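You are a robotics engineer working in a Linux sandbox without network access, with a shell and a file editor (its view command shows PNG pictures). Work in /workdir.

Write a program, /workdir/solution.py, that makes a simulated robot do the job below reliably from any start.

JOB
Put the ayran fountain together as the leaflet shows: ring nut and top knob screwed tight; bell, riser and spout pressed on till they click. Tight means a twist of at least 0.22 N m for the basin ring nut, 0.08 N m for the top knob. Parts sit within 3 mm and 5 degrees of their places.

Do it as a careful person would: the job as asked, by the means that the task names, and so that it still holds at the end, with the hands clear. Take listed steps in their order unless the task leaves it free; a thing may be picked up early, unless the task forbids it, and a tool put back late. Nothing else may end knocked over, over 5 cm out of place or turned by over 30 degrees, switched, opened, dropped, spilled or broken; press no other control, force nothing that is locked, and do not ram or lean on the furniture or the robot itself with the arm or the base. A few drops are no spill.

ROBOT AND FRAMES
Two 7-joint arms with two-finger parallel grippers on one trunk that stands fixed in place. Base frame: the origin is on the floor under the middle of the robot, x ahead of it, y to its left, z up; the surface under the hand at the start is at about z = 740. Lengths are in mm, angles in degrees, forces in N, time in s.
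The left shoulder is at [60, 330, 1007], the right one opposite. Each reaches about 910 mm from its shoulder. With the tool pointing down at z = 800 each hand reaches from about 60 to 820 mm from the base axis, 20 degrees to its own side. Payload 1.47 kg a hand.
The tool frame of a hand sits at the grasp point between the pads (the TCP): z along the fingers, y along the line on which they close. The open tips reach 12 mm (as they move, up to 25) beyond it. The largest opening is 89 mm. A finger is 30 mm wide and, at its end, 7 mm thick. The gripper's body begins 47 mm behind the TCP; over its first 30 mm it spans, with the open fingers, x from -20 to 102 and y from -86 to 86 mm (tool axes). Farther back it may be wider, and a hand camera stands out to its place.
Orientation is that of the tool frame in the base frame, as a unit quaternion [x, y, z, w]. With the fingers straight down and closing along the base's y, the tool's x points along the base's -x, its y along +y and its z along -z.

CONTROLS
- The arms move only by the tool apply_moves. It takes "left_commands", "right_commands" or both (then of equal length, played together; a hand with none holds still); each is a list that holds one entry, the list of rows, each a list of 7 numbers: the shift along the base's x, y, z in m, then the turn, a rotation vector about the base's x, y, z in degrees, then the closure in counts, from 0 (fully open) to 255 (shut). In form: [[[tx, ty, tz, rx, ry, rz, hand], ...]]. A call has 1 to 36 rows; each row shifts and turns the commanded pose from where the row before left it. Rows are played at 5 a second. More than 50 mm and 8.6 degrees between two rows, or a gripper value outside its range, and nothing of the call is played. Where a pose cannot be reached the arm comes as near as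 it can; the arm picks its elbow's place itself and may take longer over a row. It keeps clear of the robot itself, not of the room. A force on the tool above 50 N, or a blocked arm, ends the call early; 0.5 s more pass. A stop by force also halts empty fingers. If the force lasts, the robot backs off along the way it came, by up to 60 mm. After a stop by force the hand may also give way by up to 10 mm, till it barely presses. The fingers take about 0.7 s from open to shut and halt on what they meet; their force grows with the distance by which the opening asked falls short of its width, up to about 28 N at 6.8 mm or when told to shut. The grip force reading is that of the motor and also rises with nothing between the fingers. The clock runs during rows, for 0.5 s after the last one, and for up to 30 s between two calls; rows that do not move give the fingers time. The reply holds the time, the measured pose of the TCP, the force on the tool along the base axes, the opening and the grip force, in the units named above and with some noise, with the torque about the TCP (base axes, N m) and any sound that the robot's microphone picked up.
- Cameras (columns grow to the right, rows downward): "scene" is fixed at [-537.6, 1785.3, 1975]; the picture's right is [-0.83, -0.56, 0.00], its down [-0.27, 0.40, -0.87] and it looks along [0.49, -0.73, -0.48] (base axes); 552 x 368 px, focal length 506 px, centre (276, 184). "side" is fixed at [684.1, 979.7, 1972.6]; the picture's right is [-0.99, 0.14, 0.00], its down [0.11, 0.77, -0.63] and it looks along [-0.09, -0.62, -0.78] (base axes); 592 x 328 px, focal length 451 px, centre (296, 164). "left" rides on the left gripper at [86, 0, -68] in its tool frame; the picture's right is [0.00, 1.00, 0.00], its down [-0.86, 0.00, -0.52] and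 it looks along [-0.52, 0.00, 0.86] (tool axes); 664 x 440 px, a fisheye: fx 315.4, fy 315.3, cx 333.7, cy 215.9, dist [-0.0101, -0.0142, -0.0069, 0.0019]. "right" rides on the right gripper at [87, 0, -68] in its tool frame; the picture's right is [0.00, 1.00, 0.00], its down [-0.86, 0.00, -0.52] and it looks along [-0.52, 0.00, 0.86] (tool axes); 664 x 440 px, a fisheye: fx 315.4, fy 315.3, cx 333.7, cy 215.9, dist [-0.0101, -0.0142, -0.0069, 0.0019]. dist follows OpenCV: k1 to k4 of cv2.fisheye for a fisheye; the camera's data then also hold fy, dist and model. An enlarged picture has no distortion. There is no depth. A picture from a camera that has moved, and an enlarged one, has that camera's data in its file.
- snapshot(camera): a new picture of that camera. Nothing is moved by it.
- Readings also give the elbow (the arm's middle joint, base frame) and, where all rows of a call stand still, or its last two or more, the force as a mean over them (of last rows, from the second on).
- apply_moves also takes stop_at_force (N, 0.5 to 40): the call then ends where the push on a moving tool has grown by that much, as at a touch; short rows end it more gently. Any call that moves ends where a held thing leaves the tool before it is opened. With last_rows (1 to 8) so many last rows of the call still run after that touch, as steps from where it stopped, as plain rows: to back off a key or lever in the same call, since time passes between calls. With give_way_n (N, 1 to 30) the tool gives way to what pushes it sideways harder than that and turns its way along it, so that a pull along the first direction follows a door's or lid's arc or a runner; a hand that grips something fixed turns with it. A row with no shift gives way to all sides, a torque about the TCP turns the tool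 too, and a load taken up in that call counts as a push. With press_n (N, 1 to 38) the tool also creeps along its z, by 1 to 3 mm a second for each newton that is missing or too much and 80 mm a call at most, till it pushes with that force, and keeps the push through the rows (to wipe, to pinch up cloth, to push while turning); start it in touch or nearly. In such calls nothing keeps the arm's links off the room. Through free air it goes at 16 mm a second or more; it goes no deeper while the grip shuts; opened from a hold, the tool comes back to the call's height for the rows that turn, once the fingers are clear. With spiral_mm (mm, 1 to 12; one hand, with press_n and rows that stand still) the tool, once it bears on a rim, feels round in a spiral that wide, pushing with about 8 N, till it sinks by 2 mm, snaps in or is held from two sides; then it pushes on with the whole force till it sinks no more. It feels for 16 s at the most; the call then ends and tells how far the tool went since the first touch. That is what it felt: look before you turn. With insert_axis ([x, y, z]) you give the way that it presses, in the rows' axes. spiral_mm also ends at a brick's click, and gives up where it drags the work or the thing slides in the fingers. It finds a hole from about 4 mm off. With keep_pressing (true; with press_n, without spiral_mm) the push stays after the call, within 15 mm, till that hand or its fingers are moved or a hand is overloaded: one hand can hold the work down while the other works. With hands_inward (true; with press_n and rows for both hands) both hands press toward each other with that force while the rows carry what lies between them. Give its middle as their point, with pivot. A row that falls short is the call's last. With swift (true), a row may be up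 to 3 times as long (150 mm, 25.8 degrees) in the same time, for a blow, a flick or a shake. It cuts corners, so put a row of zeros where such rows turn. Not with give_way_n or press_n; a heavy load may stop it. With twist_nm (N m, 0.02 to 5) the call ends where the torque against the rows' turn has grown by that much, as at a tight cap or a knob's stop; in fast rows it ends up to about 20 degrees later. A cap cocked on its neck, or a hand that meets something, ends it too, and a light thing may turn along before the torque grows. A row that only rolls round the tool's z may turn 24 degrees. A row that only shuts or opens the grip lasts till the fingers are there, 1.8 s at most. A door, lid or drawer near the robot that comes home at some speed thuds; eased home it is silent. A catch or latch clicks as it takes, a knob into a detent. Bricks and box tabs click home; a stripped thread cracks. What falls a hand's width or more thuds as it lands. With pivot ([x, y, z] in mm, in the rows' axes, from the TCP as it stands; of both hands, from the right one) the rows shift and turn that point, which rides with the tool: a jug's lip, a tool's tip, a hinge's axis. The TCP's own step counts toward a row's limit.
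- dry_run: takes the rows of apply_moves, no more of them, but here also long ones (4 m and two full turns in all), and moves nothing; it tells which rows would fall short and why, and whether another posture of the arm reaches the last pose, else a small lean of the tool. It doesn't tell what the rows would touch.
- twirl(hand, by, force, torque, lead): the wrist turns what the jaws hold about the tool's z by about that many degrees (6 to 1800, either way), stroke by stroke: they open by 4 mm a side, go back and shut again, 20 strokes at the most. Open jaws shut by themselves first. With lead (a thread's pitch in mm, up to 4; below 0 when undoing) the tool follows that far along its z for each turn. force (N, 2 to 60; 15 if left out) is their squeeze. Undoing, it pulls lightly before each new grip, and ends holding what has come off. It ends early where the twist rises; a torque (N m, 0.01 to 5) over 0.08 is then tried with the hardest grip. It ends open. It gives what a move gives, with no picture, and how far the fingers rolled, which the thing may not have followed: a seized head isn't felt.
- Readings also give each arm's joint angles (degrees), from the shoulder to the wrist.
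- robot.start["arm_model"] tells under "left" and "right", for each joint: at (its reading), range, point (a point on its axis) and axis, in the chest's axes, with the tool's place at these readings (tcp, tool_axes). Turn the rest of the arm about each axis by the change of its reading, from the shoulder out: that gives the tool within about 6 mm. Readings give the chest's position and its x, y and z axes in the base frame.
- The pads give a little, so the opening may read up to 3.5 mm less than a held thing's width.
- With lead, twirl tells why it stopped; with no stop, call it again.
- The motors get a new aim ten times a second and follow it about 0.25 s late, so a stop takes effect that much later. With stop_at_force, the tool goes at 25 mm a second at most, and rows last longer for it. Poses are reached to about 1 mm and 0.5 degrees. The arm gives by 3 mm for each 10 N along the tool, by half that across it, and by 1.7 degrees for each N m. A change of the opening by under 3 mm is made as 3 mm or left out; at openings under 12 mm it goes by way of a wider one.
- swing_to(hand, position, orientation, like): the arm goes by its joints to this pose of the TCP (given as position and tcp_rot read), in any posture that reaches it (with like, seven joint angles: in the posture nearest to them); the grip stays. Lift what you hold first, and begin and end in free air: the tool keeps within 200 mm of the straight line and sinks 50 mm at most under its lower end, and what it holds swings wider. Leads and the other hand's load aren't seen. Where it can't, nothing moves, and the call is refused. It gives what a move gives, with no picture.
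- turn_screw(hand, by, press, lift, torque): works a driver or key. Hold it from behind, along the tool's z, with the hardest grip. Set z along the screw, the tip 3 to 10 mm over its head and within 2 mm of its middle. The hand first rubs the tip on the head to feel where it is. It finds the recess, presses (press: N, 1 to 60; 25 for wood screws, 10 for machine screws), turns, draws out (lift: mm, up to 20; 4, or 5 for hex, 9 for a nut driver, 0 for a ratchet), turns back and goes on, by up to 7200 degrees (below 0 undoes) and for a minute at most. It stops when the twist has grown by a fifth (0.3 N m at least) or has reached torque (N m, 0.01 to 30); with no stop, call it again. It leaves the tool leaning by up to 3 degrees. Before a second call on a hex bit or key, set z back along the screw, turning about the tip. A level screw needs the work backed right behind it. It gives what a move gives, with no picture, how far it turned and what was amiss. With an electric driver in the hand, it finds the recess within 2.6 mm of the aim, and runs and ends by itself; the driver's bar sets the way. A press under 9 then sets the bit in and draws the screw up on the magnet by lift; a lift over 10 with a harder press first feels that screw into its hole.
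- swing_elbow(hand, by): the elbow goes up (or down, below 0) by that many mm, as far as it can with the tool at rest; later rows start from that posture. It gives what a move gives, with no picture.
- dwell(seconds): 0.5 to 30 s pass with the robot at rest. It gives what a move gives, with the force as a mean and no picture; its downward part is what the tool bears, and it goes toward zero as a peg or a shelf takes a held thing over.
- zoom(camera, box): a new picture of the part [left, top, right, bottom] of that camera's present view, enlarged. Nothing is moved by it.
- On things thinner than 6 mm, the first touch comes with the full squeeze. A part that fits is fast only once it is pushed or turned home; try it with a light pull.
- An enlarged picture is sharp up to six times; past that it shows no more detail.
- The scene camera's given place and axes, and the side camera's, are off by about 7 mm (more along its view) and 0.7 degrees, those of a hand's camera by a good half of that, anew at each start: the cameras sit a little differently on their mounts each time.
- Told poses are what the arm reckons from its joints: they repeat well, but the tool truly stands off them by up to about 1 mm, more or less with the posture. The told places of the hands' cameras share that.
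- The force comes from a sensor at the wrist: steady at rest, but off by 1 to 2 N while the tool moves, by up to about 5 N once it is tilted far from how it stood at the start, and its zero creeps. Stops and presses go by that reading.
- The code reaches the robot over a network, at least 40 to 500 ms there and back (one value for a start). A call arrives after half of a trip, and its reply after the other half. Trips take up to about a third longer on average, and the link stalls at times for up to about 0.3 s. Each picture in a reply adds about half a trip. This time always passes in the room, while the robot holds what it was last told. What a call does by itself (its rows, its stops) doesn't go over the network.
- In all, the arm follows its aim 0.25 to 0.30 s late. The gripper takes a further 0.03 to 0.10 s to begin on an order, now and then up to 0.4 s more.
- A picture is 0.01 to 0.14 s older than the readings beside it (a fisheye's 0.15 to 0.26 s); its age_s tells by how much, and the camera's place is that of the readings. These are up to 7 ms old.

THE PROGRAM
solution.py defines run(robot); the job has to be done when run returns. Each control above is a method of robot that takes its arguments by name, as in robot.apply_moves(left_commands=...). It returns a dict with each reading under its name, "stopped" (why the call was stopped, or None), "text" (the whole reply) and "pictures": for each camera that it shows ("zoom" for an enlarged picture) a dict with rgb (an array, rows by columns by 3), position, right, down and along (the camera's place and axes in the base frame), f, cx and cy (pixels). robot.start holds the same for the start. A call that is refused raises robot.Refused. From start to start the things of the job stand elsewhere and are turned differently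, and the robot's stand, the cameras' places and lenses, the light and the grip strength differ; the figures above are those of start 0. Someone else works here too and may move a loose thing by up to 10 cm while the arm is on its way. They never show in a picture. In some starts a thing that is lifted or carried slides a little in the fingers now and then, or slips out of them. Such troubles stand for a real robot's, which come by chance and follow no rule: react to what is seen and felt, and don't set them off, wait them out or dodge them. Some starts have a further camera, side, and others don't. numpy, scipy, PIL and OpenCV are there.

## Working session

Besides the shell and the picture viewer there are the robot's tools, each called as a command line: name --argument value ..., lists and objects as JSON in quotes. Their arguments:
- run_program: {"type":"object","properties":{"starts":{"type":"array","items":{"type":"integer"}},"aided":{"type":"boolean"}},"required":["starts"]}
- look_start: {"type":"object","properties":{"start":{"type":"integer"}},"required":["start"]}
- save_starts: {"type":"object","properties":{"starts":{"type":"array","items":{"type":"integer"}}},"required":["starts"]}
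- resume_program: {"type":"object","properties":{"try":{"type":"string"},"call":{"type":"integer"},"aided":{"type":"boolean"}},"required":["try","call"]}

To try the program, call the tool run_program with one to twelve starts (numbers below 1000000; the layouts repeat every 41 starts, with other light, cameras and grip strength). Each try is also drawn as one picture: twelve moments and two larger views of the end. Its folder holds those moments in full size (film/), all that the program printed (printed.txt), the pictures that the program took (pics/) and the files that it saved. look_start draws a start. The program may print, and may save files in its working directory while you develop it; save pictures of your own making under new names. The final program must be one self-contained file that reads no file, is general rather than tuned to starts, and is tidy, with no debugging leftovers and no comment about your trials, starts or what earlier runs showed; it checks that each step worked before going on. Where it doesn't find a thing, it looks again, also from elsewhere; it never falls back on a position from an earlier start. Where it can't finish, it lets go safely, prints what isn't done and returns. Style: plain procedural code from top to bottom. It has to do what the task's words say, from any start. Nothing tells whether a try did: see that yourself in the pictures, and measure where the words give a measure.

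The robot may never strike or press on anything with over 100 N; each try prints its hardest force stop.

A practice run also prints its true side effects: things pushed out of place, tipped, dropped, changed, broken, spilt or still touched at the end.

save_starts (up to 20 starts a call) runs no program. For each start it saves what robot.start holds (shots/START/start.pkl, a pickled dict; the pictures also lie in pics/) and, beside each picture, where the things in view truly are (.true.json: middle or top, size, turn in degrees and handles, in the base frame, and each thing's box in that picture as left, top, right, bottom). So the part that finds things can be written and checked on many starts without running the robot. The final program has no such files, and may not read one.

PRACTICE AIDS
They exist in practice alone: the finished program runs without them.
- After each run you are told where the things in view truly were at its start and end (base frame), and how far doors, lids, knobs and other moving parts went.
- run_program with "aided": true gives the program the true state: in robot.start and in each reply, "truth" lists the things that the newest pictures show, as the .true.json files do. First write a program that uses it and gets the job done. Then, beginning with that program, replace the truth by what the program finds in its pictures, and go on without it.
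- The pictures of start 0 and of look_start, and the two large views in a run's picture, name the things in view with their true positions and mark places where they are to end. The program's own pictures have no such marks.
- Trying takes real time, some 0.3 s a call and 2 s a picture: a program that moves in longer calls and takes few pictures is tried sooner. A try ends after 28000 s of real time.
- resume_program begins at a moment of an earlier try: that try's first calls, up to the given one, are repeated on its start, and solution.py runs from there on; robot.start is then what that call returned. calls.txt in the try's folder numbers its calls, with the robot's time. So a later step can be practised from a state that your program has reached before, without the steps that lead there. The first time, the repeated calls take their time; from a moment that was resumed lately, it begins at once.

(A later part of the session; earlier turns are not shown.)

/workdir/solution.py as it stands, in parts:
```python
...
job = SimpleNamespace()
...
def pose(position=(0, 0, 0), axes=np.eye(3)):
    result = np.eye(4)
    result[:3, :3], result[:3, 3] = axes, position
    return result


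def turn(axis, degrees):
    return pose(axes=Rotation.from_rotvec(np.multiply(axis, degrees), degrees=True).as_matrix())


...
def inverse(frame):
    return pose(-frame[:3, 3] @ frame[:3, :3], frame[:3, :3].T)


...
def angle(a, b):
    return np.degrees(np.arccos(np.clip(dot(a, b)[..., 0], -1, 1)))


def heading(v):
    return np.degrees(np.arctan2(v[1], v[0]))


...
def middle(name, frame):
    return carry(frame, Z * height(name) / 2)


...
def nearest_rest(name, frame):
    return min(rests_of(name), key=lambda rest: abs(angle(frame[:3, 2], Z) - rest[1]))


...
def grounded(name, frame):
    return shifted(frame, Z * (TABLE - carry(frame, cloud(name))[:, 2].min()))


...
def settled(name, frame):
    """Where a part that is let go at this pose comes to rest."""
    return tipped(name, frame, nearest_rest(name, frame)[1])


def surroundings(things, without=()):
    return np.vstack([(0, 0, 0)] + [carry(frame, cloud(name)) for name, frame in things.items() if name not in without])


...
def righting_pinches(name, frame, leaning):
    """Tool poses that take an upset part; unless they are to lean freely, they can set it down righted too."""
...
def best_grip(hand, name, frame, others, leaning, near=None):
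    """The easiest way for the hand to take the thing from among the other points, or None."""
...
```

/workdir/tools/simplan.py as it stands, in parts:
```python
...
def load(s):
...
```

```bash
cd /workdir; cat src/75_survey.py; sed -n 228,301p src/80_build.py
```

```text
# ------------------------------------------------------------ finding things
def coloured(view, colour):
    """The pixels that may belong to a thing of this colour; grey things only show by their edges."""
    balanced = view["smooth"] / np.median(view["smooth"], axis=(0, 1))
    hue, saturation, value = cv2.split(cv2.cvtColor(balanced.astype(np.float32), cv2.COLOR_RGB2HSV))
    if colour in HUES:
        return (np.abs((hue - HUES[colour] + 180) % 360 - 180) < 8 + 15 * (colour == "green")) & (saturation > 0.2)
    pale = cv2.dilate(saturation, np.ones((7, 7))) < 0.25
    return pale & (value < 0.5 if colour == "black" else np.abs(edge_field(view, 1)) > 0.6)


def likely_spots(view, name, level, known):
    """Spots at this level where the picture shows most of the thing's colour, the known things aside."""
    mask = coloured(view, THINGS[name]["colour"]).astype(np.uint8)
    for thing, frame in known.items():
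        hull = cv2.convexHull(np.clip(project(view, carry(frame, cloud(thing))), -9e3, 9e3).astype(np.int32))
        cv2.fillConvexPoly(mask, hull, 0)
        cv2.polylines(mask, [hull], True, 0, 7)
    spots = np.stack(np.meshgrid(np.arange(220, 980, 2.0), np.arange(-720, 720, 2.0), level), -1)[:, :, 0]
    middles = spots + Z * min(height(name) / 2, 20)
    pixels = project(view, middles).astype(np.float32)
    found = cv2.remap(mask, pixels[..., 0], pixels[..., 1], cv2.INTER_NEAREST) > 0
    found[found] = ~hidden(view, middles[found])
    share, around = (cv2.GaussianBlur(found.astype(np.float32), (0, 0), blur)
                     for blur in (min(size(name), 60) / 4, size(name)))
    peaks = (share - around > 0.04) & (share == cv2.dilate(share, np.ones((21, 21))))
    return spots[peaks][np.argsort((around - share)[peaks])][:4]


def scan(view, name, spot, reach, cell):
    """The best fit of the thing near the spot, whichever way it may rest; what is hidden counts against it."""
    fold, step = THINGS[name].get("fold"), 180 * cell / max(size(name), 25)
    fits = []
    for rest in rests_of(name):
        span = 360 if 0 < rest[1] < 170 else 360 / fold if fold else step
        yaws = np.arange(-24, 24, step) if name == "leaflet" else np.arange(0, span, step)
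        for sector in np.array_split(yaws, 1 + 5 * (span == 360 and cell == 1)):
            guesses = [resting(name, spot, yaw, rest) for yaw in sector]
            fits.append(locate(dict(view, hands=[]), model_of(name), guesses, np.eye(3), reach,
                               (3, 3, 0.3, 0, 0, 6), cell))
    return best_of(fits)


def find(hand, wide, name, level, known):
    """Look for the thing in a wide picture, then in an enlarged one; returns (score, pose)."""
    if name == "leaflet":
        fits = [scan(wide, name, np.array([850, y, level]), 120, 4) for y in range(-300, 301, 150)]
    else:
        fits = [scan(wide, name, spot, 10 + 0.4 * size(name), 2) for spot in likely_spots(wide, name, level, known)]
    best = (0.0, None)
    for score, frame in sorted(fits, key=lambda fit: -fit[0]):
        if score < (0.15 if best[1] is None else 0.45) or best[0] > SURE + 0.05:
            break
        points = carry(frame, cloud(name))
        close = picture_of(hand, points[points[:, 2] < level + 130], 15)
        spot = np.r_[middle(name, frame)[:2], level]
        best = best_of([best, scan(close, name, spot, 12, 1.5 if name == "leaflet" else 1)])
    return best


def move_camera(hand, position, outward):
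    """Bring the hand's camera here, looking down and by this slope toward the hand's own side."""
    park(other(hand))
    camera = aimed(position, (0, outward * SIDE[hand], -1), -SIDE[hand] * X)
    travel(hand, raised(hand, camera @ inverse(job.camera[hand]), 0))


def move_fountain(position):
    shift = np.r_[position[:2] - job.at["base"][:2, 3], 0]
    for name in list(filter(is_on, job.at)):
        job.at[name] = shifted(job.at[name], shift)


def views_round(bowl):
    """Pictures of the bowl from all round, which the bowl's outline brings into agreement."""
    frame = job.at[bowl]
    hand = BUILDER if is_on(bowl) or frame[1, 3] > 0 else HELPER
    park(other(hand))
    views, seen_at = [], []
    for roll in range(-120, 121, 60):
        over = rolled(hand, carry(frame, Z * (BOWLS[bowl] + 220)), -Z, roll)
        travel(hand, raised(hand, over @ pose(40 * X), 0))
        view = picture_of(hand, carry(frame, cloud(bowl)), 25)
        score, found = locate(view, model_of(bowl), [frame], np.eye(3), 12, (3, 3, 0.1, 0, 0, 0))
        if score > FAIR:
            views.append(view)
            seen_at.append(found[:3, 3])
    if views:
        place = np.mean(seen_at, axis=0)
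        move_fountain(place) if is_on(bowl) else job.at.update({bowl: pose(place)})
    return [dict(view, eye=view["eye"] + place - spot) for view, spot in zip(views, seen_at)]


def find_stray(name, bowl):
    """Look for a part that has fallen into the bowl, where it may lie in any way; returns (score, pose)."""
    views, model = views_round(bowl), model_of(name)
    floor = carry(job.at[bowl], Z * BOWLS[bowl])
    turns = Rotation.random(1500 if model["rods"] else 500, 1).as_matrix()
    guesses = [pose(floor, axes) @ pose(-model["pivot"]) for axes in turns]
    guesses = [shifted(grounded(name, guess), Z * (floor[2] - TABLE + 8 * (k % 3))) for k, guess in enumerate(guesses)]
    if is_on(bowl):
        guesses += [seat(name, job.at["base"]) @ pose(rise * Z) @ turn(Z, yaw)
                    for rise in (2, 10) for yaw in range(0, 180, 15)]
    shifts = grid(X, Y, 0.8 * size(bowl), 2.5)
    return best_of([triangulate(view, views, model, rough)
                    for view in views for rough in sightings(view, model, guesses, shifts, 2.5)])


def survey():
    """Find the fountain and all that lies about, from more places if something is missing."""
    anchor = "basin" if "basin" in job.built else "base"
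    fountain = {name: frame for name, frame in job.at.items() if is_on(name)} or {"base": pose(TABLE * Z)}
    found = {name: (0.0, None) for name in SEARCH_ORDER if name == anchor or name not in fountain}
    for hand, x, y in LOOKOUTS:
        wanted = [name for name, (score, frame) in found.items() if score <= SURE or upset(name, frame)]
        if not wanted:
            break
        move_camera(hand, (x, y, 1160), 0.27)
        corners = [(x + dx, y + SIDE[hand] * dy, TABLE) for dx, dy in ((-350, 0), (380, 0), (0, -270), (0, 330))]
        wide = picture_of(hand, corners, 0)
        for name in wanted:
            known = {thing: frame for thing, (score, frame) in found.items() if score > SURE and thing != name}
            level = TABLE + THINGS[name]["seat"] if name == anchor else TABLE
            found[name] = best_of([found[name], find(hand, wide, name, level, known)])
    if found[anchor][0] <= FAIR:
        raise Trouble("the %s is nowhere to be seen" % anchor)
    job.at = {name: frame for name, (score, frame) in found.items() if score > FAIR} | fountain
    move_fountain(found[anchor][1][:3, 3])
    job.strays = set()
    for name, bowl in product([name for name in ORDER if name in found and name != anchor], BOWLS):
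        if found[name][0] <= SURE and bowl in job.at and bowl != name and (bowl != "base" or anchor == "base"):
            score, frame = find_stray(name, bowl)
            if score > max(found[name][0], FAIR + 0.1):
                found[name], job.at[name] = (score, frame), frame
                job.strays |= set() if is_on(name) else {name}
    if job.zone is None:
        places = np.array([frame[:2, 3] for frame in job.at.values()])
        job.zone = np.array([places.min(0) - 40, places.max(0) + 40])


    if apart(found, place) > 2.8 or angle(found[:3, 2], Z) > 4.5:
        job.at[name] = pose(found[:3, 3], place[:3, :3])
        raise Trouble("the %s does not sit in its place" % name)


def mount(name):
    if name not in job.at:
        raise Trouble("the %s is nowhere to be seen" % name)
    if name == "impeller" and not is_on(name):
        look_at_shaft()
    if is_on(name) and "thread" in THINGS[name]:
        pick(BUILDER, name, False)
        place = seat(name, job.at["base"])
    else:
        fetch(name)
        place = set_on(name)
    try:
        fast = fasten(name, place)
    finally:
        let_go(BUILDER, place)
    check_seat(name, place)
    if not fast:
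        raise Trouble("the %s is not fast" % name)
    job.built.append(name)


def lay_out():
    """Bring the base and the parts to where the builder can work with them."""
    job.site = choose_site()
    for name in [*job.strays, *ORDER]:
        if name in job.at and name not in job.built:
            make_handy(name)
    if apart(job.site, job.at["base"]) > 1:
        slide_base()


def free_hands():
    """Put down whatever is held and take both hands, open, out of the way."""
    for hand in (BUILDER, HELPER):
        if hand in job.held:
            set_down(hand)
        park(hand)
        set_opening(hand, OPEN)


def build():
    free_hands()
    survey()
    lay_out()
    for name in ORDER[len(job.built) - 1:]:
        mount(name)


def persist(work, tries):
    """Do the work, beginning anew from how things then stand, till it has gone wrong so often at the same part."""
    setbacks = []
    while setbacks.count(len(job.built)) < tries:
        try:
            return work()
        except (Trouble, job.robot.Refused) as trouble:
            print("Starting over:", trouble)
            setbacks.append(len(job.built))


def run(robot):
    begin(robot)
    for hand in (BUILDER, HELPER):
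        if calibrate(hand) < SURE:
            swing_over(hand, 580, 330)
            calibrate(hand)
    persist(build, 8)
    persist(free_hands, 4)
    missing = [name for name in ORDER if name not in job.built]
    print("Not mounted: " + ", ".join(missing) if missing else "The fountain is put together.")
```

```bash
cd /workdir; cat src/10_const.py
```

```text
"""Put the ayran fountain together as its leaflet shows.

The parts are found and measured by fitting their outlines to the pictures of the
hand cameras.  The left hand builds; the right hand fetches what the left cannot
reach and turns the parts that lie on their sides.  Lengths are in mm, angles in
degrees, forces in N, and a pose is a 4 x 4 matrix in the robot's base frame.
"""
from itertools import product
from types import SimpleNamespace

import cv2
import numpy as np
from scipy.spatial import cKDTree
from scipy.spatial.transform import Rotation

TABLE = 740.0
X, Y, Z = np.eye(3)
BUILDER, HELPER = "left", "right"
SIDE = {"left": 1, "right": -1}

# ---------------------------------------------------------------- the things
# The leaflet's origin is the middle of its lower edge; its sheet leans back along this direction.
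UP_THE_SHEET = np.array([np.sin(0.5), 0, np.cos(0.5)])

# A thing's z axis is the fountain's axis and its origin the middle of its underside.
# "profile" is its half section as (radius, height); "rods" are (from, to, radius),
# repeated "fold" times round the axis; a rod without thickness is a plain edge.
# "fins" are boxes, by their far corner, that hide what lies behind them.
# "lobes" are the number and depth of the ribs round it, and "spins" the turns about its axis
# that a fit tries out.
# "grip" is the thickness between the pads and the stretch of the axis that they may cover.
# "seat" is the height of the underside in the finished fountain, "host" the part that takes
# it, and "entry" how far above its seat it meets that part.  A part either "clicks" home, or
# has a "thread" (its length, and the twist in N m to tighten it with), or just rests there.
# "rests" are the ways in which a part can lie: the turn about its axis, the tilt of that axis,
# the height of the origin, and the tilt at which to let it go again.  Where the two tilts differ
# the part is upset, and is righted by its "purchase": the thickness between the pads and the
# ends of the line that they are to cover.  Otherwise it is handed over as it lies, the helper's
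# fingers covering it up to the height "share"; "ends" are the heights of two faces by which it
# can be moved as well, and how far short of its axis the finger tips then stay.
THINGS = {
    "base": dict(
        profile=[(0, 0), (85, 0), (85, 48), (83, 50), (74, 50), (74, 59), (66, 59), (66, 50),
                 (14, 50), (14, 78.4), (12.2, 82.4), (3.5, 82.4), (3.5, 96), (0, 96)],
        colour="blue", grip=(28, 61, 78), seat=0),
    "shaft": dict(
        profile=[(0, 82), (2.9, 82), (2.9, 95.5), (0, 95.5)],
        rods=[((2.8, -2.5, 96), (2.8, 2.5, 96), 0), ((3, -2.5, 82.5), (3, 2.5, 82.5), 0),
              ((2.8, 2.8, 83), (2.8, 2.8, 95), 0)],
        fold=4),
    "gasket": dict(
        profile=[(15.8, 0), (26, 0), (26, 9), (15.8, 9), (14.6, 7.8), (14.6, 1.2)],
        colour="red", grip=(52, 0, 9), seat=50, host="base", entry=32.4),
    "basin": dict(
        profile=[(15, 0), (79, 0), (105.3, 59.2), (101, 59.5), (80.4, 4.1), (15, 2.9)],
        colour="copper", grip=(4, 0, 60), seat=59, host="base", entry=23.4),
    "ring nut": dict(
        profile=[(15.5, 0), (20.1, 0), (20.4, 0.3), (20.4, 15.6), (20.1, 15.9), (15.5, 15.9), (14.5, 14.9), (14.5, 1)],
        lobes=(12, 0.55), spins=(0, 7.5, 15, 22.5), colour="black", grip=(42.6, 1, 15.7),
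        seat=62.5, host="base", entry=20, thread=(6, 0.3),
        rests=[(0, 90, 20.8, 20)], purchase=(42.2, (0, 0, 1), (0, 0, 15))),
    "impeller": dict(
        profile=[(0, 0), (8.5, 0), (8.5, 17), (7.5, 18), (0, 18)],
        rods=[((3.25, -3.25, z), (3.25, 3.25, z), 0) for z in (-0.1, 18.1)]
        + [((19, -1.35, z), (19, 1.35, z), 0) for z in (0, 9)]
        + [((9, y, z), (19, y, z), 0) for y in (-1.35, 1.35) for z in (0, 9)]
        + [((19, y, 0), (19, y, 9), 0) for y in (-1.35, 1.35)],
        fins=[(18.8, 1.15, 8.8), (1.15, 18.8, 8.8)], fold=4, colour="green", grip=(17, 8.7, 17),
        seat=82.5, host="base", entry=13.5,
        rests=[(45, 90, 14.4, 25), (45, 123.4, 17, 36), (45, 179.5, 18, 123.4)],
        purchase=(29, (-9.5, 9.5, 0), (-9.5, 9.5, 9))),
    "bell": dict(
        profile=[(22, 0), (26.5, 0), (26.5, 45), (13, 45), (13, 61), (10, 61), (8.6, 59.6),
                 (8.6, 45), (0, 45), (0, 42), (22, 42)],
        colour="grey", grip=(26, 45, 61), seat=62.5, host="impeller", entry=38, clicks=True,
        rests=[(0, 90, 26.5, 10), (0, 130, 49.3, 90), (0, 179.5, 61, 100)],
        purchase=(53, (0, 0, 15), (0, 0, 40))),
    "riser": dict(
        profile=[(6.9, 0), (7.2, 0), (8.3, 1.5), (8.3, 32), (14.5, 32), (14.5, 36), (8.3, 36), (8.3, 90),
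                 (7.2, 92), (6.9, 92)],
        colour="grey", grip=(16.4, 36, 72), seat=108, host="bell", entry=16, clicks=True,
        rests=[(0, 96.5, 18.2, 96.5)], share=29, ends=(32, 36, 10.2)),
    "dish": dict(
        profile=[(8.9, 0), (35.7, 0), (55.5, 21.5), (53, 21.5), (34.5, 2.5), (12.5, 2.5), (12.5, 31.6),
                 (10.1, 31.6), (8.9, 30.4)],
        colour="copper", grip=(25, 9, 31), seat=144, host="riser", entry=56),
    "spout": dict(
        profile=[(9.9, 0), (14, 0), (14, 24), (12, 26), (3, 26), (3, 34.5), (2, 36), (0, 36), (0, 14),
                 (8.6, 14), (8.6, 1.3)],
        rods=[((0, 14, 21.2), (0, 24.5, 27.2), 3.9), ((0, 26, 27.8), (0, 36.3, 24.6), 3.9),
              ((0, 38.6, 21), (0, 41, 10), 3.9)],
        fold=2, spins=range(-28, 29, 7), colour="brass", grip=(28, 0, 26),
        seat=186, host="riser", entry=14, clicks=True,
        rests=[(0, 90, 14, 90), (0, 135, 26.9, 90)], share=10, ends=(0, 36, -4),
        purchase=(28, (0, 0, 1), (0, 0, 15))),
    "knob": dict(
        profile=[(4.3, 0), (10.1, 0), (10.6, 0.5), (10.6, 11.5), (10.5, 16), (7, 21), (3, 24.1), (2, 28), (0, 28),
                 (0, 10), (3.3, 10), (3.3, 1)],
        lobes=(10, 0.4), spins=(0, 9, 18, 27), colour="brass", grip=(22.8, 0, 12),
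        seat=212, host="spout", entry=10, thread=(6, 0.12),
        rests=[(0, 90, 11.3, 90), (0, 125, 17.8, 90)], share=5, ends=(0, 28, -3.5),
        purchase=(22.8, (0, 0, 1), (0, 0, 12))),
    "stand": dict(
        profile=[(0, 3), (14, 3), (14, 21), (10.2, 21), (9.2, 20), (9.2, 4), (0, 4)],
        rods=[((35, -35, 3), (35, 0, 3), 0), ((35, 0, 3), (35, 35, 3), 0)],
        fold=4, colour="grey"),
    "leaflet": dict(
        profile=[],
        rods=[(w * UP_THE_SHEET - 210 * Y, w * UP_THE_SHEET + 210 * Y, 0) for w in (0, 7, 95)]
        + [(y * Y, y * Y + 150 * UP_THE_SHEET, 0) for y in (-210, -201, -100.5, 0, 100.5, 201, 210)]),
}
ORDER = ["gasket", "basin", "ring nut", "impeller", "bell", "riser", "dish", "spout", "knob"]
SEARCH_ORDER = ["leaflet", "base", "basin", "dish", "gasket", "impeller", "spout", "knob", "ring nut", "stand",
                "bell", "riser"]
LOOKOUTS = [(HELPER, 570, -80), (HELPER, 570, -330), (BUILDER, 570, 80), (BUILDER, 570, 330),
            (BUILDER, 440, 200), (BUILDER, 640, 220), (HELPER, 440, -200), (HELPER, 640, -220)]
# The things into which a part may fall, and the heights of their floors.
BOWLS = {"base": 50, "basin": 3.5, "dish": 2.5}
FAIR, SURE = 0.3, 0.55
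SWIVELS = (0, -2, 2, -5, 5, -9, 9, -13, 13, -17, 17, -22, 22, -27, 27, -32, 32)
HUES = {"red": 2, "copper": 18, "brass": 41, "green": 133, "blue": 219}

# Straight stretches of the open fingers' outline as the hand's own camera sees it (tool frame).
FINGER_EDGES = [((9.2, 44.6, 11.38), (-9.5, 44.6, 11.38)), ((-15.2, 44.6, 4.9), (-15.2, 44.6, -23.7)),
                ((13, 51.5, 12.2), (13, 48, 12.2)), ((15, 51.8, 7.7), (15, 51.8, -4.7)),
                ((8, 58, -2.4), (8, 58, -22.5)), ((7, 65.78, -34.8), (7, 71.81, -40.99))]
OPEN = 88.8
# The force (N) with which the top of the fountain and the hand resist a millimetre of offset between them.
SWAY = 2.0

job = SimpleNamespace()


class Trouble(Exception):
    """A step did not go as planned."""
```

```bash
cd /workdir; ls runs/052_start97*/ | grep -v "^o_\|^v_" | head -50; grep -n "==\|Starting\|STOP\|stopped" runs/052_start97*/log.txt | head -40; cat tools/dev.py | head -120
```

```text
calls.txt
cp_lay_out__175.pkl
cp_lay_out__59.pkl
cp_mount_basin_101.pkl
cp_mount_gasket_75.pkl
cp_mount_impeller_145.pkl
cp_mount_ring_nut_120.pkl
cp_stray_163.pkl
cp_survey__7.pkl
film
film.png
log.txt
pics
printed.txt
s_175.pkl
solution.py
11:== checkpoint survey__7 call 7
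221:== checkpoint lay_out__59 call 59
239:73 t173 apply r {'stop_at_force': 3} 12 [459.0, -213.8, 774.2] F [0.4, -0.6, 0.1] T [0.11, 0.06, 0.0] w 22.4 g 27.6 J [1, 16, 11, 132, 11, 42, -91] E [189, -317, 1275] | stopped in row 12 (right hand): TOUCH
244:== checkpoint mount_gasket_75 call 75
278:== checkpoint mount_basin_101 call 101
305:== checkpoint mount_ring nut_120 call 120
328:139 t291 apply l {'stop_at_force': 5} 15 [611.5, 91.5, 835.3] F [0.4, 0.8, -0.1] T [-0.1, 0.11, 0.02] w 41.6 g 28.3 J [18, 33, 6, 94, -4, 54, -4] E [252, 261, 1224] | stopped in row 15 (left hand): TOUCH
332:142 t453 twirl l {'by': 1800, 'force': 20, 'torque': 0.3, 'lead': 1}  [611.8, 91.6, 830.7] F [-0.3, 0.3, 0.6] T [-0.06, -0.04, -0.02] w 61.6 g 0.2 J [16, 34, 9, 93, -7, 54, -10] E [257, 265, 1220] | fingers rolled: 182.0 / strokes: 4 / stopped: the twist at the wrist rose to the torque asked for
338:== checkpoint mount_impeller_145 call 145
355:== DROP impeller fountain r 40
364:== checkpoint stray_163 call 163
377:== STRAY impeller basin 0.77 views 5 cpu 127 call 175 (array([564.,  61., 811.]), 'tilt 180') true [564.0, 60.0, 811.0] 180
379:== checkpoint lay_out__175 call 175
400:187 t590 apply l  4 [579.6, 62.6, 826.5] F [-1.6, 0.8, 3.3] T [-0.01, 0.1, 0.01] w 28.8 g 27.8 J [29, 30, -2, 100, 1, 48, 40] E [229, 238, 1234] | stops so far: 1, the hardest at 52 N / stopped in row 4 (left hand): the force on the tool passed its limit at 52 N (the readings are from after the stop)
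401:!! set_down Trouble the left arm did not get there (stopped in row 4 (left hand): the force on the tool passed its limit at 52 N (the readings are from after the stop); the commanded pose is now the measured one)
412:190 t621 apply l  4 [579.0, 62.5, 826.7] F [-1.4, 1.0, 2.8] T [-0.07, 0.06, 0.01] w 28.8 g 27.9 J [29, 30, -2, 101, 1, 48, 40] E [228, 239, 1236] | stops so far: 2, the hardest at 52 N / stopped in row 4 (left hand): the arm was blocked (hand on something outside)
413:!! set_down Trouble the left arm did not get there (stopped in row 4 (left hand): the arm was blocked (hand on something outside); the commanded pose is now the measured one)


# ---- dev harness
import pickle, os, sys, time
NAMES={"base":"fountain base","gasket":"basin gasket","basin":"copper basin","ring nut":"basin ring nut","impeller":"pump impeller","bell":"pump bell","riser":"riser tube","dish":"foam dish","spout":"twin spout","knob":"top knob","stand":"tube stand","leaflet":"leaflet"}
DEV=SimpleNamespace(n=0,truth={},pic=0,log=None,verbose=True,keep=False)
def log(*a):
    if DEV.log is None: DEV.log=open('log.txt','w')
    print(*a,file=DEV.log,flush=True)
def eat(r):
    tr=r.get('truth')
    if isinstance(tr,dict): tr=tr.get('things',tr)
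    for t in tr or []: DEV.truth[t['name']]=t
_call=call
def call(control,**a):
    r=_call(control,**a); DEV.n+=1; eat(r)
    if control not in('zoom','snapshot'):
        h=a.get('hand') or ('left' if 'left_commands' in a else 'right')
        opts={k:v for k,v in a.items() if not k.endswith('commands') and k not in('hand','orientation','like','insert_axis')}
        if 'position' in opts: opts={'to':[round(x,1) for x in opts['position']]}
        extra=[l for l in r['text'].split('\n') if not l.startswith(('left_','right_','chest','time','left joints allow','right joints allow')) and l.strip()]
        if h+'_position' in r:
            log(DEV.n,'t%.0f'%r['time'],control[:5],h[0],opts or '',len(a[h+'_commands'][0]) if control=='apply_moves' else '',r[h+'_position'],'F',r[h+'_wrist_force'],'T',r[h+'_ft_torque'],'w',r[h+'_gripper_width'],'g',r[h+'_finger_force'],'J',[round(x) for x in r[h+'_joint angles']],'E',[round(x) for x in r[h+'_elbow']],'|',' / '.join(extra).replace('the force on the tool changed by as much as was asked','TOUCH').replace("; the commanded pose now lies on the row's line, as far along as the tool got",'').replace('; the commanded pose is now the measured one',''))
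        else: log(DEV.n,control,r['text'])
    return r
def overlay(view,model,frame,tag):
    im=view['rgb'].copy()
    try:
        p,_=outline(view,model,frame)
        for u,v in project(view,p): cv2.circle(im,(int(u*16),int(v*16)),20,(0,255,255),-1,cv2.LINE_AA,4)
    except Exception as e: log('overlay',e)
    cv2.putText(im,tag,(5,650),0,.7,(255,0,255),2)
    cv2.imwrite('o_%03d_%d.jpg'%(DEV.n,DEV.pic),im[...,::-1]); DEV.pic+=1
_locate=locate
def locate(view,model,guesses,*a,**k):
    s,f=_locate(view,model,guesses,*a,**k)
    name=[n for n,m in job.models.items() if m['solid'] is model['solid']]; who=sys._getframe(1).f_code.co_name
    if DEV.verbose and f is not None and (who!='scan' or sys._getframe(2).f_code.co_name=='find' and a[-1]<2):
        g=guesses[0] if who=='look_in_hand' else guesses[len(guesses)//2]
        ax=tool(sys._getframe(1).f_locals['hand'])[:3,:3] if who=='look_in_hand' else np.eye(3)
        log(DEV.n,'FIT',who,name,'%.2f'%s,'at',f[:3,3].round(1),'moved',((f[:3,3]-g[:3,3])@ax).round(1),(turn_between(g,f)@ax).round(1))
        pickle.dump(dict(view={k:v for k,v in view.items() if k not in('smooth','fields','rgb')},png=cv2.imencode('.png',view['rgb'])[1],name=name,who=who,found=f,guess=g,score=s),open('v_%03d_%d.pkl'%(DEV.n,DEV.pic),'wb')) if DEV.keep else 0
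        overlay(view,model,f,'%d %s %s %.2f'%(DEV.n,who,name,s))
    return s,f
def checkpoint(tag):
    log('== checkpoint',tag,'call',DEV.n)
    pickle.dump(({k:v for k,v in job.__dict__.items() if k!='robot'},DEV.n,DEV.truth),open('cp_%s.pkl'%tag.replace(' ','_'),'wb'))
def restore(robot,path):
    import glob; path=glob.glob('/workdir/runs/'+path)[0]
    d,DEV.n,DEV.truth=pickle.load(open(path,'rb')); job.__dict__.update(d); job.robot=robot; job.__dict__.setdefault("loose",0); job.models={}; job.clouds={}
    log('restored',path,DEV.n,job.reading['time'],robot.start.get('time'))
def seed_truth(robot,riser_heading):
    eat(robot.start)
    for n,tn in NAMES.items():
        if tn not in DEV.truth: continue
        t=DEV.truth[tn]; c=np.array(t['centre'],float)
        if n=='leaflet':
            F=pose([*c[:2],TABLE])@turn(Z,t['yaw']+90); job.at[n]=F@pose(-94*X); continue
        yaw={'spout':t['yaw']-90,'riser':riser_heading}.get(n,t['yaw'])
        job.at[n]=resting(n,np.r_[c[:2],TABLE],yaw,rests_of(n)[int(t['tilt']>45)])
def true_of(n):
    eat(job.robot.snapshot(camera='scene')); DEV.n+=1
    t=DEV.truth[NAMES[n]]; log('TRUE',n,t['centre'],'yaw',t['yaw'],'tilt',t['tilt'],t['foot_top_z'])
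def compare():
    for n,F in job.at.items():
        t=DEV.truth.get(NAMES[n])
        if t and n!='leaflet':
            log('CMP',n,'err',(middle(n,F)-t['centre']).round(1),'lies' if lies(F) else '','yaw %.0f'%heading(F[:3,2] if lies(F) else F[:3,0]),'true',t['yaw'])
        else: log('CMP',n,F[:3,3].round(0),'yaw %.1f'%heading(F[:3,0]), t and (t['centre'],t['yaw']))
def _wrap(fname):
    f=globals()[fname]
    def g(*a,**k):
        log('>>',fname,*[x for x in a if isinstance(x,(str,bool))],'call',DEV.n)
        if fname in('mount','survey','lay_out'): checkpoint(fname+'_'+''.join(x for x in a if isinstance(x,str))+'_%d'%DEV.n)
        try: r=f(*a,**k)
        except Exception as e:
            if not getattr(e,'seen',0): e.seen=1; log('!!',fname,type(e).__name__,e)
            raise
        if fname=='survey': compare()
        if fname=='lay_out': log('SITE',job.site[:3,3].round(0),'yaw %.0f'%heading(job.at['base'][:3,0]))
        if fname=='look_at_shaft': log('SHAFT yaw %.1f'%heading(job.at['base'][:3,0]))
        if fname=='lower': log('ABOVE %.1f'%above(a[1]))
        return r
    globals()[fname]=g
for _n in 'survey lay_out mount relocate slide_base hand_over set_down pick free_hands look_at_shaft lower set_on check_seat screw_knob snap_back'.split(): _wrap(_n)
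DEV.keep=True
class TimeUp(BaseException): pass
_call2=call
def call(control,**a):
    if job.reading['time']>DEV.cap: raise TimeUp()
    return _call2(control,**a)
DEV.cap=2100
_run=run
def run(robot):
    try: _run(robot)
    except TimeUp: print('DEV TIME CAP',job.built)
_fa=felt_axis
def felt_axis(p,idle):
    q=_fa(p,idle); log('FELT J7 %.0f'%joints(BUILDER)[6],'push',(side_push()-idle).round(1)[:2],'tool',(tool(BUILDER)[:3,3]-p).round(1)[:2],'g',job.reading['left_finger_force'],'w',width(BUILDER),'Tz',job.reading['left_ft_torque'][2],'->',q.round(2)[:2]); return q
```

```bash
cd /workdir; sed -n 379,414p runs/052_start97*/log.txt | cut -c1-220; cat tools/simstray.py; cat tools/b.sh
```

```text
== checkpoint lay_out__175 call 175
>> relocate left impeller True call 175
>> pick left impeller True call 175
176 t544 apply l  1 [606.6, 131.9, 1022.7] F [0.3, 0.9, 0.4] T [-0.15, 0.04, -0.01] w 48.8 g 0.0 J [33, 22, -17, 81, 6, 78, 112] E [197, 258, 1261] | 
177 t548 apply l  19 [573.2, 63.8, 894.8] F [0.5, 0.9, 0.6] T [-0.15, 0.09, -0.02] w 48.8 g 0.1 J [30, 24, -3, 97, 1, 59, 39] E [208, 249, 1252] | 
178 t550 apply l  1 [573.2, 63.8, 895.0] F [0.2, 0.6, 0.3] T [-0.1, 0.06, -0.01] w 48.8 g 0.1 J [30, 24, -3, 97, 1, 59, 39] E [208, 249, 1252] | 
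179 t551 apply l  4 [574.0, 64.7, 863.3] F [0.4, 0.8, 0.5] T [-0.15, 0.07, -0.01] w 48.8 g 0.1 J [29, 26, -2, 99, 2, 54, 39] E [216, 245, 1246] | 
180 t552 apply l  3 [574.1, 63.6, 863.6] F [0.3, 0.6, 0.6] T [-0.12, 0.06, -0.01] w 48.8 g 0.1 J [29, 26, -2, 99, 2, 54, 38] E [216, 245, 1246] | 
181 t555 apply l {'stop_at_force': 6} 7 [573.2, 63.8, 835.3] F [0.1, 0.4, 0.8] T [-0.08, 0.02, -0.01] w 48.8 g 0.0 J [30, 28, -2, 101, 1, 50, 39] E [223, 240, 1240] | 
182 t556 apply l  1 [573.1, 63.8, 835.4] F [0.0, 0.6, 0.4] T [-0.12, 0.02, -0.02] w 28.8 g 27.5 J [30, 28, -2, 101, 1, 50, 39] E [222, 240, 1240] | 
183 t557 apply l  3 [573.1, 63.8, 835.4] F [0.1, 0.8, 0.5] T [-0.14, 0.02, -0.02] w 28.8 g 28.0 J [30, 28, -2, 101, 1, 50, 39] E [222, 240, 1240] | 
184 t560 apply l  12 [571.8, 63.6, 935.0] F [0.2, 0.5, 0.2] T [-0.09, 0.04, -0.01] w 28.8 g 27.9 J [30, 21, -2, 95, 1, 63, 40] E [196, 255, 1261] | 
>> set_down left call 184
185 t571 apply l  8 [579.2, 64.1, 828.9] F [-1.3, 5.7, 21.8] T [-0.01, 0.15, -0.05] w 28.8 g 27.5 J [29, 29, -2, 101, 1, 48, 39] E [227, 240, 1236] | 
!! set_down Trouble the left arm did not get there (None)
>> free_hands call 185
>> set_down left call 185
186 t580 apply l  4 [579.7, 62.6, 826.3] F [2.6, 5.5, 37.8] T [0.23, 0.4, -0.11] w 28.8 g 27.5 J [29, 30, -2, 101, 1, 48, 39] E [229, 239, 1234] | 
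!! set_down Trouble the left arm did not get there (None)
>> free_hands call 186
>> set_down left call 186
187 t590 apply l  4 [579.6, 62.6, 826.5] F [-1.6, 0.8, 3.3] T [-0.01, 0.1, 0.01] w 28.8 g 27.8 J [29, 30, -2, 100, 1, 48, 40] E [229, 238, 1234] | stops so far: 1, the hardest at 52 N / stopped in row 4 (left hand): the 
!! set_down Trouble the left arm did not get there (stopped in row 4 (left hand): the force on the tool passed its limit at 52 N (the readings are from after the stop); the commanded pose is now the measured one)
>> free_hands call 187
>> set_down left call 187
188 t600 apply l  4 [580.1, 62.5, 826.4] F [2.8, 1.8, 18.8] T [0.13, 0.32, -0.06] w 28.8 g 27.9 J [29, 30, -2, 101, 1, 48, 40] E [228, 239, 1235] | stops so far: 1, the hardest at 52 N
!! set_down Trouble the left arm did not get there (None)
>> free_hands call 188
>> set_down left call 188
189 t610 apply l  4 [580.4, 62.3, 826.2] F [6.8, 3.0, 34.4] T [0.26, 0.33, -0.16] w 28.8 g 28.0 J [29, 30, -2, 100, 1, 48, 39] E [229, 239, 1234] | stops so far: 1, the hardest at 52 N
!! set_down Trouble the left arm did not get there (None)
>> free_hands call 189
>> set_down left call 189
190 t621 apply l  4 [579.0, 62.5, 826.7] F [-1.4, 1.0, 2.8] T [-0.07, 0.06, 0.01] w 28.8 g 27.9 J [29, 30, -2, 101, 1, 48, 40] E [228, 239, 1236] | stops so far: 2, the hardest at 52 N / stopped in row 4 (left hand): the
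!! set_down Trouble the left arm did not get there (stopped in row 4 (left hand): the arm was blocked (hand on something outside); the commanded pose is now the measured one)
# offline: parts dropped (no dynamics) into the mounted basin / dish; is there a grip?
import sys,time; sys.path.insert(0,'/workdir')
from solution import *
job.models={};job.clouds={};job.strays=set();job.blocked=[]
job.shoulder={'left':np.array([60,330,1007.]),'right':np.array([60,-330,1007.])}
rng=np.random.default_rng(int(sys.argv[1]))
for name in sys.argv[3:]:
    ok=0;n=0;t0=time.time();out=[]
    while n<int(sys.argv[2]):
        base=pose((rng.uniform(480,650),rng.uniform(20,130),TABLE))
        job.at={k:seat(k,base) for k in ['base']+ORDER[:ORDER.index(name)]}
        bowl='base' if name=='gasket' else 'basin'
        indish=name in('spout','knob') and rng.random()<.4
        if indish: bowl='dish'
        a=rng.uniform(0,2*np.pi); r=rng.uniform(22,38) if indish else rng.uniform(40,66)
        rest=rests_of(name)[rng.integers(len(rests_of(name)))]
        if name=='riser': rest=rests_of(name)[1]
        spot=job.at[bowl][:3,3]+(r*np.cos(a),r*np.sin(a),BOWLS[bowl])
        F=resting(name,spot,rng.uniform(0,360),rest)
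        oth=surroundings(job.at); P=carry(F,cloud(name))
        def inside(P):
            for k,f in job.at.items():
                l=carry(inverse(f),P); s=model_of(k)['solid']; row=np.round(l[:,2]*8).astype(int); col=np.round(np.hypot(l[:,0],l[:,1])*8).astype(int)
                if s[np.clip(row,-1,s.shape[0]-1),np.minimum(col,s.shape[1]-1)].any(): return True
        up=0.6
        while inside(P+up*Z) and up<26: up+=1
        if up>(25 if indish else 8): continue
        F=shifted(F,up*Z); n+=1; job.strays={name}
        g=best_grip('left',name,F,oth,True) or best_grip('right',name,F,oth,True)
        ok+=bool(g)
        rad=angle(F[:3,2]*(1,1,0)+1e-9,np.array([np.cos(a),np.sin(a),0]))
        out.append('%s r%.0f t%.0f a%.0f:%s'%(bowl[0],r,rest[1],rad,'%s lean%.0f w%.0f+%.0f c%.0f'%(g.hand[0],angle(g.pose[:3,2],-Z),g.thickness,g.opening-g.thickness,g.cost) if g else 'NONE'))
    print(name,ok,'/',n,'%.0fs each'%((time.time()-t0)/n),' | '.join(out),flush=True)
#!/bin/bash
# build solution.py from the modules; with + the dev harness and stdin are appended
cd /workdir; cat src/[1-9]*.py > solution.py
if [ "$1" = "+" ]; then cat tools/dev.py - >> solution.py; fi
python3 -c "import ast;ast.parse(open('/workdir/solution.py').read())"
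```

```bash
cd /workdir; tools/b.sh; cat > /tmp/t1.py <<'E'
import sys,time,pickle,glob; sys.path.insert(0,'/workdir')
from solution import *
import solution as S
d,n,tr=pickle.load(open(glob.glob('/workdir/runs/052_start97*/cp_lay_out__175.pkl')[0],'rb')); job.__dict__.update(d); job.models={};job.clouds={}
name='impeller'; F=job.at[name]; print(F.round(2), nearest_rest(name,F), job.zone, job.blocked)
for k,f in job.at.items(): print(k,f[:3,3].round())
g=best_grip('left',name,F,surroundings(job.at,[name]),True); print(g.pose.round(2),g.opening)
job.at.pop(name); job.strays=set()
rest=grounded(name,F)
job.held={'left':SimpleNamespace(name=name,hold=inverse(g.pose)@F,rest=rest,opening=g.opening)}
st=settled(name,rest); print(st.round(2))
for xy in [(450,150),(450,-100),(500,300)]:
  for yaw in range(0,90,30):
    f=pose((*xy,0))@turn(Z,yaw)@pose(-middle(name,st)*(1,1,0))@st
    opts=righting_pinches(name,f,False); gg=best_grip('left',name,f,np.zeros((1,3)),False)
    print(xy,yaw,len(opts),gg and round(gg.cost), angle(f[:3,2],Z), heading(f[:3,2]), heading(f[:3,0]))
E
python3 /tmp/t1.py; grep -n "def nearest_rest" -A12 src/*.py; grep -n "def resting" -A8 src/*.py;  grep -n "def upset" -A4 src/*.py; grep -n "def lies" -A3 src/*.py; grep -n "def rests_of" -A4 src/*.py
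```

```text
[[ 8.4000e-01 -5.4000e-01  1.0000e-02  5.6404e+02]
 [-5.4000e-01 -8.4000e-01 -0.0000e+00  6.1500e+01]
 [ 1.0000e-02  0.0000e+00 -1.0000e+00  8.2019e+02]
 [ 0.0000e+00  0.0000e+00  0.0000e+00  1.0000e+00]] (45, 179.5, 18, 123.4) [[ 312.93923841 -242.67690892]
 [ 878.21973158  390.39022136]] []
leaflet [838.  70. 740.]
base [611.  91. 740.]
dish [ 353. -116.  740.]
spout [ 661. -182.  754.]
stand [654. -74. 740.]
bell [550. -99. 740.]
riser [ 612. -203.  758.]
knob [ 454. -217.  751.]
gasket [611.  91. 790.]
basin [611.  91. 799.]
ring nut [611.  91. 802.]
impeller [564.  62. 820.]
[[ 9.8000e-01  2.1000e-01  1.0000e-02  5.7372e+02]
 [ 2.1000e-01 -9.8000e-01 -0.0000e+00  6.3710e+01]
 [ 0.0000e+00  1.0000e-02 -1.0000e+00  8.3536e+02]
 [ 0.0000e+00  0.0000e+00  0.0000e+00  1.0000e+00]] 49
[[ 8.4000e-01 -5.4000e-01  1.0000e-02  5.6402e+02]
 [-5.4000e-01 -8.4000e-01 -1.0000e-02  6.1520e+01]
 [ 1.0000e-02  0.0000e+00 -1.0000e+00  7.5813e+02]
 [ 0.0000e+00  0.0000e+00  0.0000e+00  1.0000e+00]]
(450, 150) 0 63 None 179.4999999999987 -39.19556051913918 -32.62587376187819
(450, 150) 30 63 None 179.4999999999987 -9.195560519139185 -2.6258737618781933
(450, 150) 60 63 None 179.4999999999987 20.804439480860808 27.374126238121804
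(450, -100) 0 63 None 179.4999999999987 -39.19556051913918 -32.62587376187819
(450, -100) 30 63 None 179.4999999999987 -9.195560519139185 -2.6258737618781933
(450, -100) 60 63 None 179.4999999999987 20.804439480860808 27.374126238121804
(500, 300) 0 63 None 179.4999999999987 -39.19556051913918 -32.62587376187819
(500, 300) 30 63 None 179.4999999999987 -9.195560519139185 -2.6258737618781933
(500, 300) 60 63 None 179.4999999999987 20.804439480860808 27.374126238121804
src/20_geom.py:76:def nearest_rest(name, frame):
src/20_geom.py-77-    return min(rests_of(name), key=lambda rest: abs(angle(frame[:3, 2], Z) - rest[1]))
src/20_geom.py-78-
src/20_geom.py-79-
src/20_geom.py-80-def resting(name, spot, yaw, rest):
src/20_geom.py-81-    """The pose of a thing that stands or lies on the spot with its middle over it."""
src/20_geom.py-82-    spin, tilt, rise = rest[:3]
src/20_geom.py-83-    frame = turn(Z, yaw) @ turn(Y, tilt) @ turn(Z, spin)
src/20_geom.py-84-    return shifted(frame, [*(spot[:2] - middle(name, frame)[:2]), spot[2] + rise])
src/20_geom.py-85-
src/20_geom.py-86-
src/20_geom.py-87-def lies(frame):
src/20_geom.py-88-    return frame[2, 2] < 0.5
src/20_geom.py:80:def resting(name, spot, yaw, rest):
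src/20_geom.py-81-    """The pose of a thing that stands or lies on the spot with its middle over it."""
src/20_geom.py-82-    spin, tilt, rise = rest[:3]
src/20_geom.py-83-    frame = turn(Z, yaw) @ turn(Y, tilt) @ turn(Z, spin)
src/20_geom.py-84-    return shifted(frame, [*(spot[:2] - middle(name, frame)[:2]), spot[2] + rise])
src/20_geom.py-85-
src/20_geom.py-86-
src/20_geom.py-87-def lies(frame):
src/20_geom.py-88-    return frame[2, 2] < 0.5
src/20_geom.py:91:def upset(name, frame):
src/20_geom.py-92-    _, tilt, _, release = nearest_rest(name, frame)
src/20_geom.py-93-    return tilt != release
src/20_geom.py-94-
src/20_geom.py-95-
src/20_geom.py:87:def lies(frame):
src/20_geom.py-88-    return frame[2, 2] < 0.5
src/20_geom.py-89-
src/20_geom.py-90-
src/20_geom.py:72:def rests_of(name):
src/20_geom.py-73-    return [(0, 0, 0, 0)] + THINGS[name].get("rests", [])
src/20_geom.py-74-
src/20_geom.py-75-
src/20_geom.py-76-def nearest_rest(name, frame):
```

```bash
cd /workdir; grep -n "def sightings" -A50 src/40_vision.py; ls runs/052_*/s_*.pkl; grep -h "== STRAY\|== DROP" runs/052_*/log.txt | cut -c1-170
```

```text
225:def sightings(view, model, guesses, shifts, cell):
226-    """The guess that fits best at each of the few shifts where any fits well."""
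227-    blur = 0.6 * cell * scale_at(view, carry(guesses[0], model["pivot"]))
228-    scores = np.zeros((len(guesses), len(shifts)))
229-    for guess, row in zip(guesses, scores):
230-        points, tangents = outline(view, model, guess)
231-        if len(points) > 20:
232-            some = slice(None, None, len(points) // 100 + 1)
233-            row[:] = match(view, points[some], tangents[some], shifts, blur)
234-    for _ in range(4):
235-        guess, shift = np.unravel_index(scores.argmax(), scores.shape)
236-        scores[:, np.linalg.norm(shifts - shifts[shift], axis=1) < 6 * cell] = 0
237-        yield shifted(guesses[guess], shifts[shift])
238-
239-
240-def triangulate(first, views, model, rough):
241-    """Fit a thing that was roughly seen in the first view to all the views; returns (score, pose)."""
242-    centre = rough @ pose(model["pivot"])
243-    guesses = [centre @ turn(axis, 9) @ inverse(centre) @ rough for axis in product((0, -1, 1), repeat=3)]
244-    score, frame = locate(first, model, guesses, first["axes"], 5, (3, 3, 8, 8, 8, 8), 1.2)
245-    if score < FAIR:
246-        return 0.0, frame
247-    middle = carry(frame, model["pivot"])
248-    depths = np.outer(np.arange(-35, 36), unit(middle - first["eye"]))
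249-    outlines = [(view, *outline(view, model, frame)) for view in views]
250-    scores = sum(match(view, points, tangents, depths, scale_at(view, middle))
251-                 for view, points, tangents in outlines if len(points) > 20)
252-    frame = shifted(frame, depths[scores.argmax()])
253-    for slack in (3, 1.5, 0.7):
254-        scores = []
255-        for view in views:
256-            score, fit = refine(view, model, frame, view["axes"], (0.5, 0.5, 0.2, 2, 2, 2), slack)
257-            scores.append(score)
258-            frame = fit if score > FAIR else frame
259-    return np.mean(sorted(scores)[-3:]), frame
260-
261-
262-def best_of(fits):
263-    return max(fits, key=lambda fit: fit[0], default=(0.0, None))
runs/052_start101/s_176.pkl
runs/052_start101/s_277.pkl
runs/052_start101/s_399.pkl
runs/052_start101/s_445.pkl
runs/052_start101/s_456.pkl
runs/052_start103/s_098.pkl
runs/052_start103/s_215.pkl
runs/052_start103/s_297.pkl
runs/052_start103/s_407.pkl
runs/052_start103/s_474.pkl
runs/052_start103/s_517.pkl
runs/052_start103/s_562.pkl
runs/052_start103/s_607.pkl
runs/052_start90/s_203.pkl
runs/052_start90/s_355.pkl
runs/052_start92/s_179.pkl
runs/052_start92/s_263.pkl
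runs/052_start92/s_325.pkl
runs/052_start97/s_175.pkl
== DROP bell fountain r 41
== STRAY bell basin 0.88 views 5 cpu 56 call 176 (array([592., 132., 831.]), 'tilt 84') true [592.0, 133.0, 831.0] 84
== DROP riser fountain r 68
== STRAY riser basin 0.67 views 5 cpu 55 call 277 (array([638., 119., 815.]), 'tilt 96') true [638.0, 120.0, 815.0] 96
== DROP spout fountain r 58
== STRAY spout basin 0.25 views 5 cpu 127 call 399 (array([660.,  67., 808.]), 'tilt 177') true [613.0, 52.0, 755.0] 109
== STRAY spout basin 0.23 views 5 cpu 120 call 445 (array([656., 102., 849.]), 'tilt 91') true [613.0, 52.0, 755.0] 109
== STRAY spout dish 0.25 views 5 cpu 68 call 456 (array([630., 155., 910.]), 'tilt 142') true [613.0, 52.0, 755.0] 109
== DROP gasket fountain r 66
== STRAY gasket base 0.94 views 5 cpu 52 call 98 (array([651., 178., 802.]), 'tilt 180') true [652.0, 178.0, 803.0] 0
== DROP ring nut fountain r 36
== STRAY ring nut basin 0.87 views 5 cpu 51 call 215 (array([664., 147., 809.]), 'tilt 2') true [665.0, 148.0, 810.0] 0
== DROP impeller dish r 67
== STRAY impeller dish 0.87 views 5 cpu 71 call 297 (array([ 442., -148.,  780.]), 'tilt 0') true [442.0, -148.0, 781.0] 0
== DROP riser fountain r 42
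== STRAY riser basin 0.74 views 5 cpu 56 call 407 (array([608., 111., 848.]), 'tilt 1') true [609.0, 111.0, 848.0] 0
== DROP dish fountain r 50
== STRAY dish basin 0.32 views 5 cpu 62 call 474 (array([587., 152., 861.]), 'tilt 128') true [615.0, 65.0, 875.0] 13
== STRAY dish basin 0.29 views 5 cpu 67 call 517 (array([606.,  75., 845.]), 'tilt 121') true [615.0, 65.0, 875.0] 13
== STRAY dish basin 0.29 views 5 cpu 67 call 562 (array([619.,  62., 845.]), 'tilt 161') true [615.0, 65.0, 875.0] 13
== STRAY dish basin 0.32 views 5 cpu 66 call 607 (array([579., 152., 850.]), 'tilt 125') true [615.0, 65.0, 875.0] 13
== DROP impeller dish r 61
== DROP riser fountain r 19
== DROP spout fountain r 56
== DROP bell dish r 25
== STRAY bell dish 0.89 views 5 cpu 41 call 203 (array([354., 191., 797.]), 'tilt 12') true [355.0, 190.0, 797.0] 12
== DROP spout fountain r 25
== STRAY spout dish 0.69 views 5 cpu 72 call 355 (array([390.,  10., 912.]), 'tilt 55') true [390.0, 10.0, 913.0] 54
== DROP bell fountain r 56
== STRAY bell basin 0.87 views 5 cpu 62 call 179 (array([634.,  59., 832.]), 'tilt 0') true [633.0, 59.0, 832.0] 0
== DROP riser fountain r 51
== STRAY riser basin 0.80 views 5 cpu 47 call 263 (array([592., 107., 848.]), 'tilt 1') true [592.0, 106.0, 848.0] 0
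== DROP dish fountain r 16
== STRAY dish basin 0.73 views 5 cpu 63 call 325 (array([594.,  66., 842.]), 'tilt 137') true [594.0, 66.0, 843.0] 137
== DROP impeller fountain r 40
== STRAY impeller basin 0.77 views 5 cpu 127 call 175 (array([564.,  61., 811.]), 'tilt 180') true [564.0, 60.0, 811.0] 180
```

```bash
cd /workdir; cat /tmp/stage.py
```

```text
# ---- staged drops into bowls
DEV.cap=2600; DEV.dropped=None; DEV.plan=None; DEV.fails=0
_line_up=line_up
def line_up(name):
    if name in DEV.plan:
        DEV.plan.remove(name); rng=DEV.rng
        spin, entry = seating_turn(name), THINGS[name]["entry"]
        hover = shifted(seat(name, job.at["base"]) @ spin, Z * (entry + 38)) @ inverse(job.held[BUILDER].hold)
        d=unit((tool(BUILDER)-hover)[:3,3]*(1,1,0)); r=rng.uniform(15,75); where='fountain'
        goal=shifted(hover,d*r+Z*rng.uniform(0,40))
        if name in ('ring nut','impeller','bell','riser') and rng.random()<0.25 and job.at['dish'][1,3]>-200:
            where='dish'; goal=rolled(BUILDER,job.at['dish'][:3,3]+(*rng.uniform(-28,28,2),130+height(name)),-Z,0)
        travel(BUILDER, raised(BUILDER,goal,0))
        log('== DROP',name,where,'r %.0f'%r)
        set_opening(BUILDER,width(BUILDER)+20); play(BUILDER,[],8); del job.held[BUILDER]; DEV.dropped=name
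        raise Trouble('staged drop of the '+name)
    return _line_up(name)
_vr=views_round
def views_round(bowl):
    vs=_vr(bowl)
    pickle.dump(dict(bowl=bowl,at=dict(job.at),name=sys._getframe(1).f_locals.get('name'),truth=dict(DEV.truth),
        views=[dict({k:x for k,x in v.items() if k not in('smooth','fields','rgb')},png=cv2.imencode('.png',v['rgb'])[1]) for v in vs]),open('s_%03d.pkl'%DEV.n,'wb'))
    DEV.views=vs; DEV.verbose=False; return vs
_fs=find_stray
def find_stray(name,bowl):
    t=time.process_time(); s,f=_fs(name,bowl); DEV.verbose=True; tr=DEV.truth.get(NAMES[name],{})
    log('== STRAY',name,bowl,'%.2f'%s,'views',len(DEV.views),'cpu %.0f'%(time.process_time()-t),'call',DEV.n,f is not None and (middle(name,f).round(0),'tilt %.0f'%angle(f[:3,2],Z)),'true',tr.get('centre'),tr.get('tilt'))
    if f is not None:
        for v in DEV.views[::2]: overlay(v,model_of(name),f,'%s %.2f'%(name,s))
    return s,f
_survey=survey
def survey():
    name,DEV.dropped=DEV.dropped,None
    if name:
        checkpoint('stray_%d'%DEV.n)
        try: true_of(name)
        except KeyError: pass
        c=np.array(DEV.truth[NAMES[name]]['centre'])
        for bowl in sorted(BOWLS,key=lambda b:np.linalg.norm(job.at[b][:3,3]-c) if b in job.at else 1e9):
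            if bowl in job.at and bowl!=name and (bowl!='base' or 'basin' not in job.built) and np.linalg.norm(job.at[bowl][:2,3]-c[:2])<size(bowl)+20:
                s,f=find_stray(name,bowl)
                if s>0.42:
                    job.at[name]=f; job.strays=set() if is_on(name) else {name}; return
    _survey()
def persist(work,tries):
    bad=0
    while bad<3:
        try: return work()
        except (Trouble, job.robot.Refused) as trouble:
            print('Starting over:',trouble); bad=0 if 'staged' in str(trouble) else bad+1
            if 'no room' in str(trouble): return
_run2=run
def run(robot):
    DEV.rng=np.random.default_rng(int(robot.start['pictures']['left']['rgb'].sum()))
    DEV.plan=[n for n in PARTS if DEV.rng.random()<PARTS[n]]; log('PLAN',DEV.plan)
    _run2(robot)
PARTS={'gasket':.4,'ring nut':.6,'impeller':.6,'bell':.7,'riser':.7,'dish':.5,'spout':1}
def screw_knob(place): return True
```

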